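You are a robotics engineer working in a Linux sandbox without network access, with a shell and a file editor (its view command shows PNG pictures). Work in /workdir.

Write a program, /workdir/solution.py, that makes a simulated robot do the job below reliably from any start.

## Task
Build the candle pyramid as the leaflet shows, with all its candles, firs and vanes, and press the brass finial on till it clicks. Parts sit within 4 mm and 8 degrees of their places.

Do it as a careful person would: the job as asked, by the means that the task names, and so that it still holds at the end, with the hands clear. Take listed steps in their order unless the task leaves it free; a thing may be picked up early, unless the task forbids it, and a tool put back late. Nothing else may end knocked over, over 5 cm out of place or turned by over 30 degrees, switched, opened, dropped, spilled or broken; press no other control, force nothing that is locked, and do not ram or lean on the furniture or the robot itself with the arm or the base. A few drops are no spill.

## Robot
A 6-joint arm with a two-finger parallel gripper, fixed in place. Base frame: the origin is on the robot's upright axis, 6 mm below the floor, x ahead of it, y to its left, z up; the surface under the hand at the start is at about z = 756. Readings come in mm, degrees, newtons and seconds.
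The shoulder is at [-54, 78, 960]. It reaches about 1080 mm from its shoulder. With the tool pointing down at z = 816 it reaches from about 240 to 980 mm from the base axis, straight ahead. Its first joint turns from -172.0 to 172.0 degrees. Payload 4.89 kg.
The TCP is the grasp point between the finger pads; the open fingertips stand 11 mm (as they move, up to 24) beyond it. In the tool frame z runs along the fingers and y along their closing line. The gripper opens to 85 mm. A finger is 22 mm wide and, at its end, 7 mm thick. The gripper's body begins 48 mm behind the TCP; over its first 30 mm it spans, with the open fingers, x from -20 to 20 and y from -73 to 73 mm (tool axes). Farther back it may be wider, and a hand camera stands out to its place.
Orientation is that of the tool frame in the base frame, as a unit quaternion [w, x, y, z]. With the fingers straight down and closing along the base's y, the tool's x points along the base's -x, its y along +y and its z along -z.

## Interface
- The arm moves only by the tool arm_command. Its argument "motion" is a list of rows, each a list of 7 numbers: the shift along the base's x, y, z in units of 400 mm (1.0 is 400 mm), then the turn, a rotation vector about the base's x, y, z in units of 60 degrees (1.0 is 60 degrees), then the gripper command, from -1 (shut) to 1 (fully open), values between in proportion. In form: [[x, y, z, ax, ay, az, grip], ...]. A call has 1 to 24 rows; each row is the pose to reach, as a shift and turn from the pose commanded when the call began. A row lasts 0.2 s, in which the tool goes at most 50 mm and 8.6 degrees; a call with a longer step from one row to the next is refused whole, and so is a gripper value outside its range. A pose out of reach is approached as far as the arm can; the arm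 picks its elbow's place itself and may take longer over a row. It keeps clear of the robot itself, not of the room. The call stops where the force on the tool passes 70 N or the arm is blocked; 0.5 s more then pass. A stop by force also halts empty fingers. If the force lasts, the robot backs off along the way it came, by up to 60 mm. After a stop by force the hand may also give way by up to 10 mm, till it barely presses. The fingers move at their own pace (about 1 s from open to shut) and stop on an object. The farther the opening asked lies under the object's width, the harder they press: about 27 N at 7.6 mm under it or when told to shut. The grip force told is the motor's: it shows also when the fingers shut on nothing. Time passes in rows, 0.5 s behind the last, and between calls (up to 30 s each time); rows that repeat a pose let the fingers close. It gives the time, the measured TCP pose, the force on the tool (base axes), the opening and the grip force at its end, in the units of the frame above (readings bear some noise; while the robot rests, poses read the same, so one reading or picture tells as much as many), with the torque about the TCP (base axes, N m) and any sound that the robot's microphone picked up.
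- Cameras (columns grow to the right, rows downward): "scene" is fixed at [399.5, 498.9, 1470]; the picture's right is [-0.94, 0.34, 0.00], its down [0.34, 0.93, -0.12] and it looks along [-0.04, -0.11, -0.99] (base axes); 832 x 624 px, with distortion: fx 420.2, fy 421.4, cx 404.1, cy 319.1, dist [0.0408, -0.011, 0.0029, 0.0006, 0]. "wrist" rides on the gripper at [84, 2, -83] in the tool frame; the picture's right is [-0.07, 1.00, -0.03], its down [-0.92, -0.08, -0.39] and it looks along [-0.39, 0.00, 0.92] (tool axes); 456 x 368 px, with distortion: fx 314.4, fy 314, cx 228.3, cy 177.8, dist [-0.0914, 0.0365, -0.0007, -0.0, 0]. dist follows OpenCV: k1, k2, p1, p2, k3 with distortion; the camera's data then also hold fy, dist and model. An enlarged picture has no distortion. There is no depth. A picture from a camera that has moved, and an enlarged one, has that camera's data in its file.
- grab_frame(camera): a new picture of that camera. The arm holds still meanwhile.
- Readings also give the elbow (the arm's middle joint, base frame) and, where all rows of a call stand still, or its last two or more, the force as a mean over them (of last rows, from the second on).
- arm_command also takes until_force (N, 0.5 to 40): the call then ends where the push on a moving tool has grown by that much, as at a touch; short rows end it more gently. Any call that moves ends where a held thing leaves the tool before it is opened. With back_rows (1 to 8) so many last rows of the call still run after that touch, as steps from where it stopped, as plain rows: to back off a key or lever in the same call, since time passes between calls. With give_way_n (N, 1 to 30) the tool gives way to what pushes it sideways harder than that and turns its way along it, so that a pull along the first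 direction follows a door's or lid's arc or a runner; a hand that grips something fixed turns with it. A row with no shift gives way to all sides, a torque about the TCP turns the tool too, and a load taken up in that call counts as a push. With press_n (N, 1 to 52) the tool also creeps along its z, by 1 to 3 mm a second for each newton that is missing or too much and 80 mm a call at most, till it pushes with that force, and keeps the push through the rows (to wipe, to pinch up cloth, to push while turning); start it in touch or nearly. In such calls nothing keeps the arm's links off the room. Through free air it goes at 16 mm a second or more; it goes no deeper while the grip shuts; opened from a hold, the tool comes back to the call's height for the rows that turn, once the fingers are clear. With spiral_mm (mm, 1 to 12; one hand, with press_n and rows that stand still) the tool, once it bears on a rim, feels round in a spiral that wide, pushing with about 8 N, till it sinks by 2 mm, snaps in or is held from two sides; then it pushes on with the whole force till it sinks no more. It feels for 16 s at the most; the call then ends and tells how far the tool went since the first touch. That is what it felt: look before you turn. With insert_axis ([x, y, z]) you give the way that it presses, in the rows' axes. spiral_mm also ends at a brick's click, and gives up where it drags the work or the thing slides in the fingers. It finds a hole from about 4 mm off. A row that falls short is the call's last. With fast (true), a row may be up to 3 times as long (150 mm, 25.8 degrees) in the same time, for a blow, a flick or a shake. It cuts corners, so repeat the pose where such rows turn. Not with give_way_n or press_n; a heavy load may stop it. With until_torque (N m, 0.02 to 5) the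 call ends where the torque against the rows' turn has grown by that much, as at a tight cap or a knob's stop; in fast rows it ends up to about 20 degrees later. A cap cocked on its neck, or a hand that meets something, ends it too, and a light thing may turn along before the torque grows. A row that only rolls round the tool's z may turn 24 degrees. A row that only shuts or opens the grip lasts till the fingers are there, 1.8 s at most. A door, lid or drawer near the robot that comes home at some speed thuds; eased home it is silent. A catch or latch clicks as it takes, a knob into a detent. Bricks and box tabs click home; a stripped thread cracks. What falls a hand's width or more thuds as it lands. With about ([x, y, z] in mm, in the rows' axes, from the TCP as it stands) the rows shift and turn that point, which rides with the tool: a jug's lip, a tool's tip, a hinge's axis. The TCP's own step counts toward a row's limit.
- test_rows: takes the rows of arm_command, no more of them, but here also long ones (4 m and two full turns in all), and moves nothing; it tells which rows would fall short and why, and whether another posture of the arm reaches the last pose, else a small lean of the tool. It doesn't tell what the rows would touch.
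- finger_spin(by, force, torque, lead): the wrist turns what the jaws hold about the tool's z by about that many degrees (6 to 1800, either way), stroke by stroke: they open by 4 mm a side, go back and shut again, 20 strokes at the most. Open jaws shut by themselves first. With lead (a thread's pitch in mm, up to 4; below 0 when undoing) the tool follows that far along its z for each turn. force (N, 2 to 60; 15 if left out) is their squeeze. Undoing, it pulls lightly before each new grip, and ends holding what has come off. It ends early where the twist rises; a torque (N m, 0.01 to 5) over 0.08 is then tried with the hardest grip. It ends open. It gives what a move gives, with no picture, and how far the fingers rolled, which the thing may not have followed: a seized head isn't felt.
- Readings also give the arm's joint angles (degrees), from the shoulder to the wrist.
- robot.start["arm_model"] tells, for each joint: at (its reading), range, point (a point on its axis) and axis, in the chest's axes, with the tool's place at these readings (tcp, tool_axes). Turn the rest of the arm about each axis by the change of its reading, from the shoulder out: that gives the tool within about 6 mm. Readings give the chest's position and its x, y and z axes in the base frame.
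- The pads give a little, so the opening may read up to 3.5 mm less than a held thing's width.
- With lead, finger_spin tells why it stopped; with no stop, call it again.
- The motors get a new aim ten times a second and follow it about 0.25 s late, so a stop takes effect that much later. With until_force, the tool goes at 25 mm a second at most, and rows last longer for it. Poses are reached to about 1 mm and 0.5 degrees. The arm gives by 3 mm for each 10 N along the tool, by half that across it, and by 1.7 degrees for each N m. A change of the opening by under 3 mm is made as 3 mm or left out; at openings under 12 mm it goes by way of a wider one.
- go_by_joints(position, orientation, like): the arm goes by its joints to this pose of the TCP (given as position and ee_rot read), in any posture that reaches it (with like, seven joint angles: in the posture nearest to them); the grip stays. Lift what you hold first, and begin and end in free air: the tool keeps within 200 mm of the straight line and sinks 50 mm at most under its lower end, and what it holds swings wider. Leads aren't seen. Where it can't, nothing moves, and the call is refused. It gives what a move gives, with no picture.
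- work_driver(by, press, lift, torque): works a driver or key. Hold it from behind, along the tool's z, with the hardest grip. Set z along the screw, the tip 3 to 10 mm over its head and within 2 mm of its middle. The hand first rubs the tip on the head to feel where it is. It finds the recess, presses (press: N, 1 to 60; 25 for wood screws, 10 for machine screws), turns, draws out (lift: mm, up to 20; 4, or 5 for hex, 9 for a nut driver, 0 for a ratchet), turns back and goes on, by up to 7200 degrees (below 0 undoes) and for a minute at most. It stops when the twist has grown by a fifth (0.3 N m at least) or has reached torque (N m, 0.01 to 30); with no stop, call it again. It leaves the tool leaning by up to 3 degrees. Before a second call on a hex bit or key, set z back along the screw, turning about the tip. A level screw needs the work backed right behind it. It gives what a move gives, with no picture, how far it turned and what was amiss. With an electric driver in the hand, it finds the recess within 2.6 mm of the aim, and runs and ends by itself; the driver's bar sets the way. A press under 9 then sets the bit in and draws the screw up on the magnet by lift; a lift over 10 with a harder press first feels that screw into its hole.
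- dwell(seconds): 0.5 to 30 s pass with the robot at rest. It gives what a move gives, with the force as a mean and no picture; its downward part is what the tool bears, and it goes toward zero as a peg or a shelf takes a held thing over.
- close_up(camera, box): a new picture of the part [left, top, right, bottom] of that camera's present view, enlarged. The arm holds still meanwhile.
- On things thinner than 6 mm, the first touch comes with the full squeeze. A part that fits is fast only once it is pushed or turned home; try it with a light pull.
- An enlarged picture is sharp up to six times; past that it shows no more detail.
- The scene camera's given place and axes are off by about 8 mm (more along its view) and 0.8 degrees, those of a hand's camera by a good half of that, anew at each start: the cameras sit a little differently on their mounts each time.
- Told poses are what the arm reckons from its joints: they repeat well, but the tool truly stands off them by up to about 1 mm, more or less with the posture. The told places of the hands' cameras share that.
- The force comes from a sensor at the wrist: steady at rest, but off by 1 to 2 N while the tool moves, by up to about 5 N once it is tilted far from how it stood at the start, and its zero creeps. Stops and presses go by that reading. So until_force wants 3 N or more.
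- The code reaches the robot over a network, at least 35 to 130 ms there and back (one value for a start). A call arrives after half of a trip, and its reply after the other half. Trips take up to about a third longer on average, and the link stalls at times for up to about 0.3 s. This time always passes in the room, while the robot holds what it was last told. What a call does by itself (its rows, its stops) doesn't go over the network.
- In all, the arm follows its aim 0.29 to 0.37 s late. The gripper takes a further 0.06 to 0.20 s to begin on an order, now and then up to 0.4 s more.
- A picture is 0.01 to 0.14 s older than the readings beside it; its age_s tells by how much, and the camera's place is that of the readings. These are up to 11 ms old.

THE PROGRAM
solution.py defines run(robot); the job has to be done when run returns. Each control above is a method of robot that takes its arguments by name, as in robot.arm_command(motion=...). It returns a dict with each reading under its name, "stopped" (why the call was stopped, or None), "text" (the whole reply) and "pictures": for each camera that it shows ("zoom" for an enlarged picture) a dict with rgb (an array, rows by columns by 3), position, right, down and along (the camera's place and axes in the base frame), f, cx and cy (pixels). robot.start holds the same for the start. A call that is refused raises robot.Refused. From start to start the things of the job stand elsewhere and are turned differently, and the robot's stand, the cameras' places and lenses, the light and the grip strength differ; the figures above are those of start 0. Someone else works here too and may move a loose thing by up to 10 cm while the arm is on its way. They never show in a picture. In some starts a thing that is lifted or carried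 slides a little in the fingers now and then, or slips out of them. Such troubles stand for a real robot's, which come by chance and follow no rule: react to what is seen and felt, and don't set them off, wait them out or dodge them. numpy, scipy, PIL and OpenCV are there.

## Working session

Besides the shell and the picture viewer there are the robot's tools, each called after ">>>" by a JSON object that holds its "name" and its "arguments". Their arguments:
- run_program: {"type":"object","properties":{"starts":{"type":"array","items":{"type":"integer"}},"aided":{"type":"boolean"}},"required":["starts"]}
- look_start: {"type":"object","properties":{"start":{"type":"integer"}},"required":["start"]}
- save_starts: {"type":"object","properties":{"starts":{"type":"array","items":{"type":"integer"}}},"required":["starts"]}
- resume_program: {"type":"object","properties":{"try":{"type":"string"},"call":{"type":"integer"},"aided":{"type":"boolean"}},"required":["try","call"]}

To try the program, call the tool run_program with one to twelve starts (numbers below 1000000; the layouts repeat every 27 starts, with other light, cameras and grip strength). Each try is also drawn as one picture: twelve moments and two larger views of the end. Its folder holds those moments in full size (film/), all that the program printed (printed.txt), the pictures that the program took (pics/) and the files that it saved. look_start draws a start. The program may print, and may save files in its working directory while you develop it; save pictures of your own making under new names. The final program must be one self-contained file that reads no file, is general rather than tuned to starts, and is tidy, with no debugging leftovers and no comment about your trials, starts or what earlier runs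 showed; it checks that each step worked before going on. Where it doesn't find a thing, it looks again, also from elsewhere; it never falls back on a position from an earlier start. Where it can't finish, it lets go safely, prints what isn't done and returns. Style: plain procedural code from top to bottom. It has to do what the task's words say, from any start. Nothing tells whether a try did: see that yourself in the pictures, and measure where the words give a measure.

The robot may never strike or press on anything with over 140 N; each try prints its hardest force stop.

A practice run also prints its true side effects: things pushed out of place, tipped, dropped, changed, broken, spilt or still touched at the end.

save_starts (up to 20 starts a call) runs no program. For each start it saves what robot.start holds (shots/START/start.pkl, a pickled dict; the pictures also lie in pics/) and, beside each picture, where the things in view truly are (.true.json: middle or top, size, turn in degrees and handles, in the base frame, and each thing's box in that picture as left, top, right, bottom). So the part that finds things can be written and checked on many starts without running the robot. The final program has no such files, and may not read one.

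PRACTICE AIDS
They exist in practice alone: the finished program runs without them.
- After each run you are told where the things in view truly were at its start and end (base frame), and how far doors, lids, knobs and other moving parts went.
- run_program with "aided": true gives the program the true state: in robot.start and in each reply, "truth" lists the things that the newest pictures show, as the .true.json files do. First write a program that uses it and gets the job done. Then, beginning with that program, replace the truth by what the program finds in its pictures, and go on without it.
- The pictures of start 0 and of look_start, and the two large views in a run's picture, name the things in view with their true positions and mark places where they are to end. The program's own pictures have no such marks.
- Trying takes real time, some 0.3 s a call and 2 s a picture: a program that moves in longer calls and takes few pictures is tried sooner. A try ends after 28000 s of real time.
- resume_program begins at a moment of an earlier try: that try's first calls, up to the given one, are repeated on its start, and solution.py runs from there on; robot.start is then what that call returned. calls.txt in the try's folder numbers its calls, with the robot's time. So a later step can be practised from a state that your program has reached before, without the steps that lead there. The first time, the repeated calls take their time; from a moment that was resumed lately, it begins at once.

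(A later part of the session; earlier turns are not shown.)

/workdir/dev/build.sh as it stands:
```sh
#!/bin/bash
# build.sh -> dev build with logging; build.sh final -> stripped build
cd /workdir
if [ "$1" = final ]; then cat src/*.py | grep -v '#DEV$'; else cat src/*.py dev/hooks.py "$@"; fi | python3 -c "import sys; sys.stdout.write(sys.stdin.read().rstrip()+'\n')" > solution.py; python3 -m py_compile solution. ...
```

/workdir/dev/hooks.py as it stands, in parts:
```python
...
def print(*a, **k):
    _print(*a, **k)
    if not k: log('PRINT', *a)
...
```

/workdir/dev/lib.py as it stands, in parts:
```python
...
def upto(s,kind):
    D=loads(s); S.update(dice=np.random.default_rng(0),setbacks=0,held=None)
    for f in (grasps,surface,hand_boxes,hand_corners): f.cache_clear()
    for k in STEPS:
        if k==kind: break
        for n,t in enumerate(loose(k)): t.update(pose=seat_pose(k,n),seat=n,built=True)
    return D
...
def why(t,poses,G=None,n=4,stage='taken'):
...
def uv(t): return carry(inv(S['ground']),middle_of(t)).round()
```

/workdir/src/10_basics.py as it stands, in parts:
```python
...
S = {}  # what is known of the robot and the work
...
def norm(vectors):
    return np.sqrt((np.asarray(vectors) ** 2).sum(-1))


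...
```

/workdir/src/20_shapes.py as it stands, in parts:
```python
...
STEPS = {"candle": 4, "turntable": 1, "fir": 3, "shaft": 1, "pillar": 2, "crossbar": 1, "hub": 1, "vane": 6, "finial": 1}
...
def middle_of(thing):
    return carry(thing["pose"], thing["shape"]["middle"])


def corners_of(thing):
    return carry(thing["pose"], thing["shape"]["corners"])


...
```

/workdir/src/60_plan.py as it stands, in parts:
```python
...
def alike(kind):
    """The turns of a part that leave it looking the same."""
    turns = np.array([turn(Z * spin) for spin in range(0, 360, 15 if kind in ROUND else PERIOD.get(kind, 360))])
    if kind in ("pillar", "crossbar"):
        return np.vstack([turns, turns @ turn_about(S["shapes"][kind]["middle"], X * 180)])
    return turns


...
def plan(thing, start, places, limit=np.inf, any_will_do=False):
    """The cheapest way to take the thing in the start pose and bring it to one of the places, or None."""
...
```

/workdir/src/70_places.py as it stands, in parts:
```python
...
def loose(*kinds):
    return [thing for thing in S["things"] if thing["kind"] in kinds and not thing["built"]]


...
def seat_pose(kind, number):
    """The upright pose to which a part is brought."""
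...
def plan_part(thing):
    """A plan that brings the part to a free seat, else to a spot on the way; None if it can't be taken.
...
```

```bash
cd /workdir && cat src/80_steps.py
```

```text
# ---------------------------------------------------------------- taking and placing parts

def go(goal):
    if not travel(goal):
        raise Mishap("the arm did not get to where it should")


def clear_of(thing, tool):
    """The pose on the way out from a grasp at which the fingertips are above the thing."""
    rise = corners_of(thing)[:, 2].max() + 15 - carry(tool, hand_corners(round(S["width"])))[:, 2].min()
    return shift(*way_out(tool) * max(rise, 30)) @ tool


def descend(tool, thing):
    """Lowers the empty hand gently to a pose at the thing."""
    if creep(shift(*way_out(tool) * 16) @ tool, 5, 6) or creep(tool, 2, 5):
        raise Mishap(f"the fingers met something on the way to a {thing['kind']}")


def make_room(thing, push):
    """Pushes a part along the ground with the shut hand and looks where it went."""
    start = push["start"]
    thing["pushes"] = thing.get("pushes", 0) + 1
    set_grip(0, 2)
    go(drawn_in(clear_of(thing, start), 3))
    descend(start, thing)
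    creep(shift(*push["way"] * push["length"]) @ start, 3, 8)
    back = shift(*-push["way"] * 3) @ S["aim"]
    move([back, back] + climb(back, 40, way_out(back)))
    thing["pose"] = between(thing["pose"], push["result"], (norm((back - start)[:3, 3]) + 3) / push["length"])
    if not measure(thing, heading(start)):
        raise Mishap(f"the {forget(thing)} did not go where it was pushed")


def lift():
    """Lifts the held part clear. One that sticks fast is left where it is, since the mat would come up with it."""
    goal, kind = drawn_in(shift(z=22) @ S["aim"], 2), S["held"]["kind"]
    if all(creep(goal, 2.5, 8) for _ in range(4)):
        release()
        raise Mishap(f"a {kind} sticks fast where it stands")


def pick(thing, chosen):
    """Takes the thing with the planned grasp and lifts it clear; one that is cocked in a hole is set straight first."""
    narrow, wide = chosen["widths"]
    set_grip(wide + PLAY, 0)
    go(drawn_in(clear_of(thing, thing["pose"] @ chosen["taken"]), 3))
    found = refit(thing, [snap(corners_of(thing), 8)], (2, 2, 0.1, 0.2, 0.2, 1), 2)
    if found["shown"] > 25 and not settle(thing, found):
        raise Mishap(f"a {forget(thing)} is not where it was")
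    grasp = thing["pose"] @ chosen["taken"]
    descend(grasp, thing)
    set_grip(narrow - 9, 2)
    if not narrow - 3.6 < S["width"] < wide + 3:
        log("width", S["width"], narrow, wide)  #DEV
        raise Mishap(f"the fingers did not close on the {thing['kind']} as they should")
    askew, square = (inv(S["tool"]) @ grasp @ inv(chosen[stage]) for stage in ("taken", "held"))
    S["held"] = thing
    thing.update({"pose": S["tool"] @ square, "in hand": square})
    thing["view"] = hold_view()
    if "seat" in thing and thing["pose"][2, 2] > 0.95:
        seat = true_seat(thing["kind"], thing.pop("seat"))
        if norm(seat[:3, 3] - thing["pose"][:3, 3]) < 12:
            upright = turn_about(thing["pose"][:3, 3], np.degrees(np.cross(thing["pose"][:3, 2], Z)))
            move(line(S["aim"], upright @ S["aim"], 2), touching=True)
    lift()
    if norm(turn_between(askew, square)) > 1:
        find_skew(askew)


def release():
    """Opens the fingers and backs off from the part."""
    thing, S["held"] = S["held"], None
    set_grip(S["width"] + PLAY + 0.5, 2)
    away = drawn_in(clear_of(thing, S["aim"]), 2)
    free = drawn_in(shift(*way_out(S["aim"]) * 18) @ S["aim"], 2)
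    move(line(S["aim"], free, 6) + line(free, away, 15))


def best_turn(place):
    """Of the turns that leave the held part alike, the one in which the hand best brings it to the place."""
    thing = S["held"]
    turns = alike(thing["kind"])
    points = near_obstacles(thing, place @ turns)
    for slack in (0, 2, 5):
        grasp = {"tool": inv(thing["in hand"]), "width": max(0, S["width"] - slack)}
        _, index = best_pose(shift(z=slack) @ place @ turns, grasp, points)
        if index is not None:
            return turns[index]
    raise Mishap(f"the {thing['kind']} sits too badly in the fingers to be placed")


def holding_at(pose, height=0.0):
    """The tool pose that has the held part this high over a pose."""
    return shift(z=height) @ pose @ inv(S["held"]["in hand"])


def offset_from(pose):
    """How far the held part is from a pose."""
    return S["tool"][:3, 3] - holding_at(pose)[:3, 3]


def hover(place, height):
    """Brings the held part that high over the place, anew if it slides on the way. Returns the place as turned."""
    for _ in range(4):
        go(holding_at(place, height))
        check_hold()
        if norm(turn_between(S["tool"], holding_at(place))) < 3 and norm(offset_from(place) - Z * height) < 3:
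            return place
        place = place @ best_turn(place)
    raise Mishap(f"the {S['held']['kind']} keeps sliding in the fingers")


def put_down(spot):
    check_hold()
    spot = hover(spot @ best_turn(spot), 20)
    if not creep(holding_at(spot, 3), 4, 5):
        creep(holding_at(spot, -1), 0.5, 3)
    release()


def sight_seat(kind, tool):
    """Fits what carries a kind of part to pictures from both sides of a tool pose. Tells whether it is there."""
    hosts = built(*{"crossbar": ("shaft", "pillar"), "finial": ("hub", "shaft")}.get(kind, SEATS[kind][:1]))
    size, views = S["held"]["shape"]["radius"], [[] for _ in hosts]
    below = [*(tool @ S["held"]["in hand"])[:2, 3], S["base"]["pose"][2, 3]]
    across = unit(tool[:3, 1] * [1, 1, 0]) * (35 + 0.4 * size)
    for side in sorted((across, -across), key=lambda way: way @ (tool - S["tool"])[:3, 3]):
        if travel_to_first((drawn_in(shift(*side + Z * rise) @ tool, 5) for rise in range(int(0.4 * size), 150, 15)), 14):
            for host, pictures in zip(hosts, views):
                pictures.append(snap([below], 50) if host is S["base"] else snap(corners_of(host), 6))
    seen = []
    for host, pictures in zip(hosts, views):
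        slack = {"base": (2, 2, 0.7, 0, 0, 0.5), "turntable": (1, 1, 0.7, 0.3, 0.3, 15), "hub": (2, 2, 0.7, 4, 4, 15)}
        seen.append(settle(host, refit(host, pictures, slack.get(host["kind"], (1, 1, 0.5, 1, 1, 0)))))
    return any(seen)


def ease_off(rise):
    """Takes the push off what the hand bears on, and rises that much more."""
    move(line(S["aim"], shift(z=max(0, (S["tool"] - S["aim"])[2, 3] + rise)) @ S["aim"], 6), 0, touching=True)


def feel_down(seat, step, unloaded, firm, lowest=-3.5):
    """Lowers the held part step by step, giving way sideways, till it bears with that force or is that low."""
    eased = 0
    for _ in range(60):
        push = S["force"] - unloaded
        bears, rubs = push[2] > firm, norm(push[:2]) > max(1.3, 0.25 * push[2])
        eased = eased + 1 if bears else 0
        if bears and not rubs or eased > 3 or offset_from(seat)[2] < lowest:
            break
        move([shift(*np.clip(0.15 * push[:2], -1, 1) * rubs, 0 if bears else -step) @ S["aim"]], 0, touching=True)
    return offset_from(seat)


def work_in(seat, depth):
    """Lowers the held part into its seat. Where it lands on a rim, it is tried at the likeliest place beside.

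    A candle sits tight in its cup: once it has entered it is pushed on, since a pull would lift the base.
    """
    kind = S["held"]["kind"]
    grid = np.stack(np.meshgrid(*[np.arange(-4, 4.1, 0.2)] * 2, [0]), -1).reshape(-1, 3)
    offsets, even = carry(turn(Z * heading(S["tool"])), grid), 1 / (1 + norm(grid / [1.2, 0.8, 1]) ** 2)
    odds, gate, step = even, depth, np.clip(depth / 8, 1.2, 2.5)
    if creep(holding_at(seat, depth + 4), 5, 5):
        move([shift(z=4) @ S["aim"]])
        gate = offset_from(seat)[2] - 4
    unloaded = S["force"]
    for _ in range(16):
        aim = shift(*offsets[odds.argmax()]) @ seat
        move([holding_at(aim, gate + 3.5), holding_at(aim, gate + 1.5)])
        offset = feel_down(seat, step, unloaded, 7 if kind == "candle" else 3)
        entered = kind == "candle" and offset[2] < depth - 2.2
        if entered:
            feel_down(seat, step, unloaded, 25, 1)
            offset = feel_down(seat, step, unloaded, 10)
        elif 2.5 < offset[2] < min(depth, 14) - 4:
            offset = feel_down(seat, step, unloaded, 7)
        log("insert", kind, grid[odds.argmax(), :2], "got", carry(turn(-Z * heading(S["tool"])), offset))  #DEV
        if (S["force"] - unloaded)[2] < 1.2:
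            raise Mishap(f"the {kind} met nothing where its seat should be")
        if entered or offset[2] < max(3, 0.4 * min(depth, 14)):
            return
        log_pic(S["held"], "stuck")  #DEV
        odds = (even if offset[2] < gate - 4 else odds) * (1 - 0.97 * np.exp(-(norm((offsets - offset)[:, :2]) / 0.7) ** 4))
        gate = offset[2]
        ease_off(3.5)
    raise Mishap(f"the {kind} did not go in")


def insert(thing, number):
    """Brings the held part over its seat and lowers it till it is home."""
    kind, depth = thing["kind"], SEATS[thing["kind"]][2] * S["scale"]
    for last_try in (False, True):
        check_hold()
        spin = best_turn(seat_pose(kind, number))
        if sight_seat(kind, holding_at(seat_pose(kind, number) @ spin, depth + (45 if kind in ("hub", "turntable") else 15))):
            break
        if last_try:
            raise Mishap(f"the {kind}'s seat is not where it was")
        find_base_again()
    seat = hover(seat_pose(kind, number) @ spin, depth + 18)
    S["clicked"] = False
    work_in(seat, depth)
    ease_off(-0.3)
    thing.update(built=True, seat=number)
    release()


def press_on(thing, force):
    """Presses on a part's point with a fingertip of the shut hand, harder step by step, up to a click or that force."""
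    point = top_of(thing)
    touches = [shift(*point) @ pointing_down(facing(point, spin)) @ shift(0, 3, -fingertip(0)) for spin in range(-150, 151, 30)]
    _, index = best_pose(shift(z=-8) @ touches, {"tool": np.eye(4), "width": 0}, obstacles(thing))
    if index is None:
        raise Mishap(f"the hand can't get at the {thing['kind']} to press it")
    set_grip(0, 2)
    go(shift(z=12) @ touches[index])
    unloaded = S["force"]
    if not creep(shift(z=-12) @ touches[index], 1.5, 4):
        raise Mishap(f"the fingers did not meet the {thing['kind']}")
    first = S["tool"]
    for _ in range(25):
        if S["clicked"] or (S["force"] - unloaded)[2] > force or (first - S["tool"])[2, 3] > 12:
            break
        move([shift(*0.7 * (touches[index] - S["tool"])[:2, 3], -2.5) @ S["aim"]], touching=True)
    ease_off(22)


def misfit(thing):
    """Looks at a part that was put in its seat. Returns how far it is off and by how much it leans."""
    kind, hubs = thing["kind"], built("hub") if thing["kind"] == "vane" else []
    views = close_views([thing, *hubs], heading(S["tool"]))
    if not [locate(one, views) for one in (*hubs, thing)][-1]:
        raise Mishap(f"the {forget(thing)} is not in its place")
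    seat, anchor = true_seat(kind, thing["seat"]), 0 * Z if kind == "vane" else thing["shape"]["middle"]
    off = carry(thing["pose"], anchor) - carry(seat, anchor)
    tilt = abs(wrap(angle_between(thing["pose"][:3, 2], seat[:3, 2]), 180))
    log("seated", kind, (off @ seat[:3, :3]).round(2), "tilt %.1f" % tilt, "yaw %.1f" % bearing((inv(S["base"]["pose"]) @ thing["pose"])[:3, 0]))  #DEV
    return off, tilt


def check_seated(thing):
    """Looks whether the part sits in its place; if not, it counts as loose again. A candle that stands high is pressed in."""
    off, tilt = misfit(thing)
    if thing["kind"] == "candle" and 2 < off[2] < 12 and tilt < 7:
        press_on(thing, 35)
        off, tilt = misfit(thing)
    if norm(off) > 3.5 or tilt > 7:
        thing["built"] = False
        raise Mishap(f"the {thing['kind']} is not in its place")


def next_move(thing):
    """What to do next with a loose part: a plan to take it, or a push where that is awkward or impossible; or None."""
    chosen = plan_part(thing)
    awkward = not chosen or chosen["cost"] > 50 and thing["kind"] not in ROUND
    return awkward and plan_push(thing) or chosen


def add_part(kind):
    """Brings one part of this kind into the pyramid, or at least to where it can be taken better."""
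    find_lost()
    if not loose(kind):
        set_grip(85)
        search(STEPS, overview(S["ground"]), *TABLE)
    if not loose(kind):
        raise Mishap(f"no {kind} can be found")
    for thing in sorted(loose(kind), key=lambda part: (part.get("tries", 0), abs(part["pose"][2, 2]))):
        chosen = plan_part(thing)
        if chosen:
            break
    thing["tries"] = thing.get("tries", 0) + 1
    yaw = heading(thing["pose"] @ chosen["taken"]) if chosen else facing(middle_of(thing), S["dice"].uniform(-100, 100))
    check_surroundings(thing, yaw)
    if not measure(thing, yaw):
        raise Mishap(f"a {forget(thing)} is not where it was")
    chosen = next_move(thing)
    if not chosen:
        raise Mishap(f"the {kind} can't be taken where it is")
    log_plan(thing, chosen)  #DEV
    if "way" in chosen:
        make_room(thing, chosen)
    elif "seat" in chosen:
        pick(thing, chosen)
        insert(thing, chosen["seat"])
        check_seated(thing)
    else:
        pick(thing, chosen)
        put_down(chosen["spot"])
        thing["laid"] = True
        if not measure(thing, facing(middle_of(thing))):
            raise Mishap(f"the {forget(thing)} did not stay where it was put")


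def set_aside(thing):
    """Puts the held part down on a free spot, as it hangs in the fingers."""
    rest = resting(thing["kind"], shift(*-thing["pose"][:3, 3]) @ thing["pose"])
    spots = [spot for free in free_spots(thing, rest) for spot in free @ alike(thing["kind"]) if spot[2, 2] * rest[2, 2] >= 0]
    grasp = {"tool": inv(thing["in hand"]), "width": S["width"]}
    for rise in (0, 5, 15, 40):
        _, index = best_pose(shift(z=rise) @ np.reshape(spots, (-1, 4, 4)), grasp, obstacles(thing))
        if index is not None and travel(holding_at(spots[index], rise + 30)):
            break
    creep(shift(z=S["ground"][2, 3] - S["aim"][2, 3]) @ S["aim"], 2, 4)
    release()


def recover():
    """Gets the hand empty and up in free air."""
    for _ in range(3):
        try:
            if S["held"]:
                move(climb(S["aim"], 70))
                set_aside(S["held"])
            else:
                set_grip(max(S["grip"], S["width"] + PLAY * (S["width"] > S["grip"] + 1)))
            move(climb(S["aim"], 50, way_out(S["aim"])))
            return
        except Mishap as trouble:
            print(f"While letting go, {trouble}.")


def finial_ready():
    """Whether the finial stands upright where the hand can take it once the vanes are on."""
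    return any(finial["pose"][2, 2] > 0.98 and norm((finial["pose"] - S["base"]["pose"])[:2, 3]) > ROTOR_ROOM
               for finial in loose("finial"))


def persist(action, done, attempts):
    """Repeats an action till its work is done. Tells whether it is."""
    S["setbacks"] = 0
    for _ in range(attempts):
        if done() or S["setbacks"] > 5:
            break
        try:
            log_state(getattr(action, "args", ["press"])[0])  #DEV
            action()
            S["setbacks"] = 0
        except Mishap as trouble:
            print(f"Setback: {trouble}.")
            S["setbacks"] += 1
            recover()
    return done()


def build():
    """Does the leaflet's steps in their order, as far as they can be done."""
    for kind, count in STEPS.items():
        if kind in ("crossbar", "hub", "vane") and free_seats(kind):
            persist(functools.partial(add_part, "finial"), finial_ready, 3)
        if not persist(functools.partial(add_part, kind), lambda: not free_seats(kind), 2 * count + 4):
            return
    persist(lambda: press_on(built("finial")[0], 56), lambda: S["clicked"], 3)


def run(robot):
    start = robot.start
    S.update(robot=robot, lenses=start.get("pictures"), grip=85.0, held=None, things=[], lost=[], setbacks=0,
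             clicked=False, dice=np.random.default_rng(0))
    if resumed(robot): return finish()  #DEV
    note(start)
    read_arm(start)
    S["aim"] = S["tool"]
    S["mount"] = S["told mount"] = inv(S["tool"]) @ camera_pose(start["pictures"]["wrist"])
    if not survey():
        print("Not done: the pyramid's base was not found, so nothing is built.")
        return
    finish()


def finish():
    build()
    recover()
    undone = [kind for kind in STEPS if free_seats(kind)] or ["the finial's click"] * (not S["clicked"])
    print(f"Not done: {', '.join(undone)}." if undone else "The pyramid is built.")
```

```bash
cd /workdir && dev/build.sh && cat > /tmp/w2.py <<'E'
exec(open('/workdir/dev/lib.py').read())
D=upto(110,'fir')
for t in loose('fir'): print(uv(t), t['pose'][:3,2], norm((middle_of(t)-S['shoulder'])[:2]), middle_of(t), S['ground'][2,3])
t=max(loose('fir'),key=lambda t:norm((middle_of(t)-S['shoulder'])[:2]))
why(t,t['pose']@alike('fir'),n=12)
for o in S['things']:
    if o is not t and norm(middle_of(o)-middle_of(t))<300: print(o['kind'],uv(o),corners_of(o)[:,2].max()-S['ground'][2,3])
t0=time.time(); p=plan_part(t); print(p and (p['cost'], 'spot' in p), time.time()-t0)
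print(S['upper'],S['fore'],S['wrist'],S['hand'],S['offset'],S['shoulder'])
E
python3 /tmp/w2.py
```

```text
2050 solution.py
[367. 111.  18.] [-0.02 -0.01  1.  ] 1076.1636325108798 [905.15 666.32 778.71] 761.0641772406834
[ 173. -168.   17.] [ 0.   -0.01  1.  ] 747.9544895488826 [689.94 403.35 778.16] 761.0641772406834
[ 105. -142.   25.] [ 0. -0.  1.] 712.4822528780961 [624.42 434.91 786.14] 761.0641772406834
 reachable 172
  ground 4.2 gap 0.0 room 0.0 arm 0 c25 p-45 r0 tip[ 1.1  0.  13.3] w21.6 lean 46
  ground 3.2 gap 0.0 room 0.0 arm 0 c17 p-45 r0 tip[ 0.   0.  12.2] w21.6 lean 46
  ground 2.4 gap 0.0 room 0.0 arm 0 c13 p-45 r0 tip[-0.8  0.  11.4] w21.6 lean 46
  ground 8.9 gap 0.0 room 0.0 arm 0 c27 p-45 r0 tip[-3.2  0.  17.5] w21.6 lean 46
  ground 7.8 gap 0.0 room 0.0 arm 0 c19 p-45 r0 tip[-4.2  0.  16.5] w21.6 lean 46
  ground 3.5 gap 0.0 room 0.0 arm 0 c25 p45 r0 tip[ 3.2  0.  17.5] w21.6 lean 46
  ground 2.4 gap 0.0 room 0.0 arm 0 c18 p45 r0 tip[ 4.2  0.  16.5] w21.6 lean 46
  ground 2.2 gap 0.0 room 0.0 arm 0 c29 p-55 r0 tip[ 1.2  0.  13.1] w21.6 lean 56
  ground 7.1 gap 0.0 room 0.0 arm 0 c31 p-55 r0 tip[-2.2  0.  18. ] w21.6 lean 56
  ground 3.3 gap 0.0 room 0.0 arm 0 c26 p-50 r0 tip[ 1.1  0.  13.2] w21.6 lean 51
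  ground 3.1 gap 0.0 room 0.0 arm 0 c26 p-50 r0 tip[ 1.1  0.  13.2] w21.6 lean 51
  ground 2.3 gap 0.0 room 0.0 arm 0 c18 p-50 r0 tip[ 0.   0.  12.2] w21.6 lean 51
fir rack [151. -61.   4.] 7.204973207831586
pillar rack [282. -56.   7.] 13.405045555542983
candle rack [212. -46.   7.] 14.523732702321013
crossbar [310. 152.   6.] 11.722954983759564
candle [88. 88. 55.] 93.25326829591972
pillar [282. -56.  61.] 122.22751239397326
pillar [ 282. -113.   61.] 122.21074756312271
shaft [302.  -1.  68.] 134.8020731692053
None 113.3586597442627
425.04379045749556 392.099705071789 99.99912999999994 242.02393000000004 134.0393 [ 60.    0.1 959.9]
```

```bash
cd /workdir && cat > /tmp/w2.py <<'E'
exec(open('/workdir/dev/lib.py').read())
D=upto(110,'fir')
t=max(loose('fir'),key=lambda t:norm((middle_of(t)-S['shoulder'])[:2]))
al=list(S['things'])
near=[o for o in al if o is not t and norm(middle_of(o)-middle_of(t))<250 and o['kind'] in STEPS]
for rem in [[o] for o in near]+[near]:
    S['things']=[o for o in al if all(o is not r for r in rem)]
    print([ (r['kind'],uv(r)) for r in rem]); why(t,t['pose']@alike('fir'),n=3)
    t0=time.time(); p=plan(t,t['pose'],[seat_pose('fir',n) for n in range(3)]); print(p and p['cost'],time.time()-t0)
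E
python3 /tmp/w2.py
```

```text
[('crossbar', array([310., 152.,   6.]))]
 reachable 172
  ground 4.2 gap 0.0 room 0.0 arm 0 c25 p-45 r0 tip[ 1.1  0.  13.3] w21.6 lean 46
  ground 3.2 gap 0.0 room 0.0 arm 0 c17 p-45 r0 tip[ 0.   0.  12.2] w21.6 lean 46
  ground 2.4 gap 0.0 room 0.0 arm 0 c13 p-45 r0 tip[-0.8  0.  11.4] w21.6 lean 46
None 0.15686607360839844
[('pillar', array([282., -56.,  61.]))]
 reachable 172
  ground 4.2 gap 0.0 room 0.0 arm 0 c25 p-45 r0 tip[ 1.1  0.  13.3] w21.6 lean 46
  ground 3.2 gap 0.0 room 0.0 arm 0 c17 p-45 r0 tip[ 0.   0.  12.2] w21.6 lean 46
  ground 2.4 gap 0.0 room 0.0 arm 0 c13 p-45 r0 tip[-0.8  0.  11.4] w21.6 lean 46
None 0.15988850593566895
[('pillar', array([ 282., -113.,   61.]))]
 reachable 172
  ground 3.4 gap 3.8 room 3.8 arm 3 c25 p45 r0 tip[ 3.2  0.  17.5] w21.6 lean 46
  ground 4.2 gap 0.0 room 0.0 arm 0 c25 p-45 r0 tip[ 1.1  0.  13.3] w21.6 lean 46
  ground 3.2 gap 0.0 room 0.0 arm 0 c17 p-45 r0 tip[ 0.   0.  12.2] w21.6 lean 46
None 0.15900969505310059
[('shaft', array([302.,  -1.,  68.]))]
 reachable 172
  ground 4.2 gap 4.3 room 4.3 arm -1 c25 p-45 r0 tip[ 1.1  0.  13.3] w21.6 lean 46
  ground 1.0 gap 1.2 room 1.2 arm -1 c25 p40 r0 tip[-5.6  0.   9.5] w21.6 lean 41
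  ground 1.0 gap 1.2 room 1.2 arm -1 c26 p-40 r0 tip[5.6 0.  9.5] w21.6 lean 41
None 0.19231629371643066
[('crossbar', array([310., 152.,   6.])), ('pillar', array([282., -56.,  61.])), ('pillar', array([ 282., -113.,   61.])), ('shaft', array([302.,  -1.,  68.]))]
 reachable 172
  ground 4.2 gap 4.3 room 4.3 arm 35 c25 p-45 r0 tip[ 1.1  0.  13.3] w21.6 lean 46
  ground 8.9 gap 9.1 room 12.0 arm 35 c27 p-45 r0 tip[-3.2  0.  17.5] w21.6 lean 46
  ground 7.8 gap 8.6 room 12.0 arm 35 c19 p-45 r0 tip[-4.2  0.  16.5] w21.6 lean 46
51.79913570093829 0.8302140235900879
```

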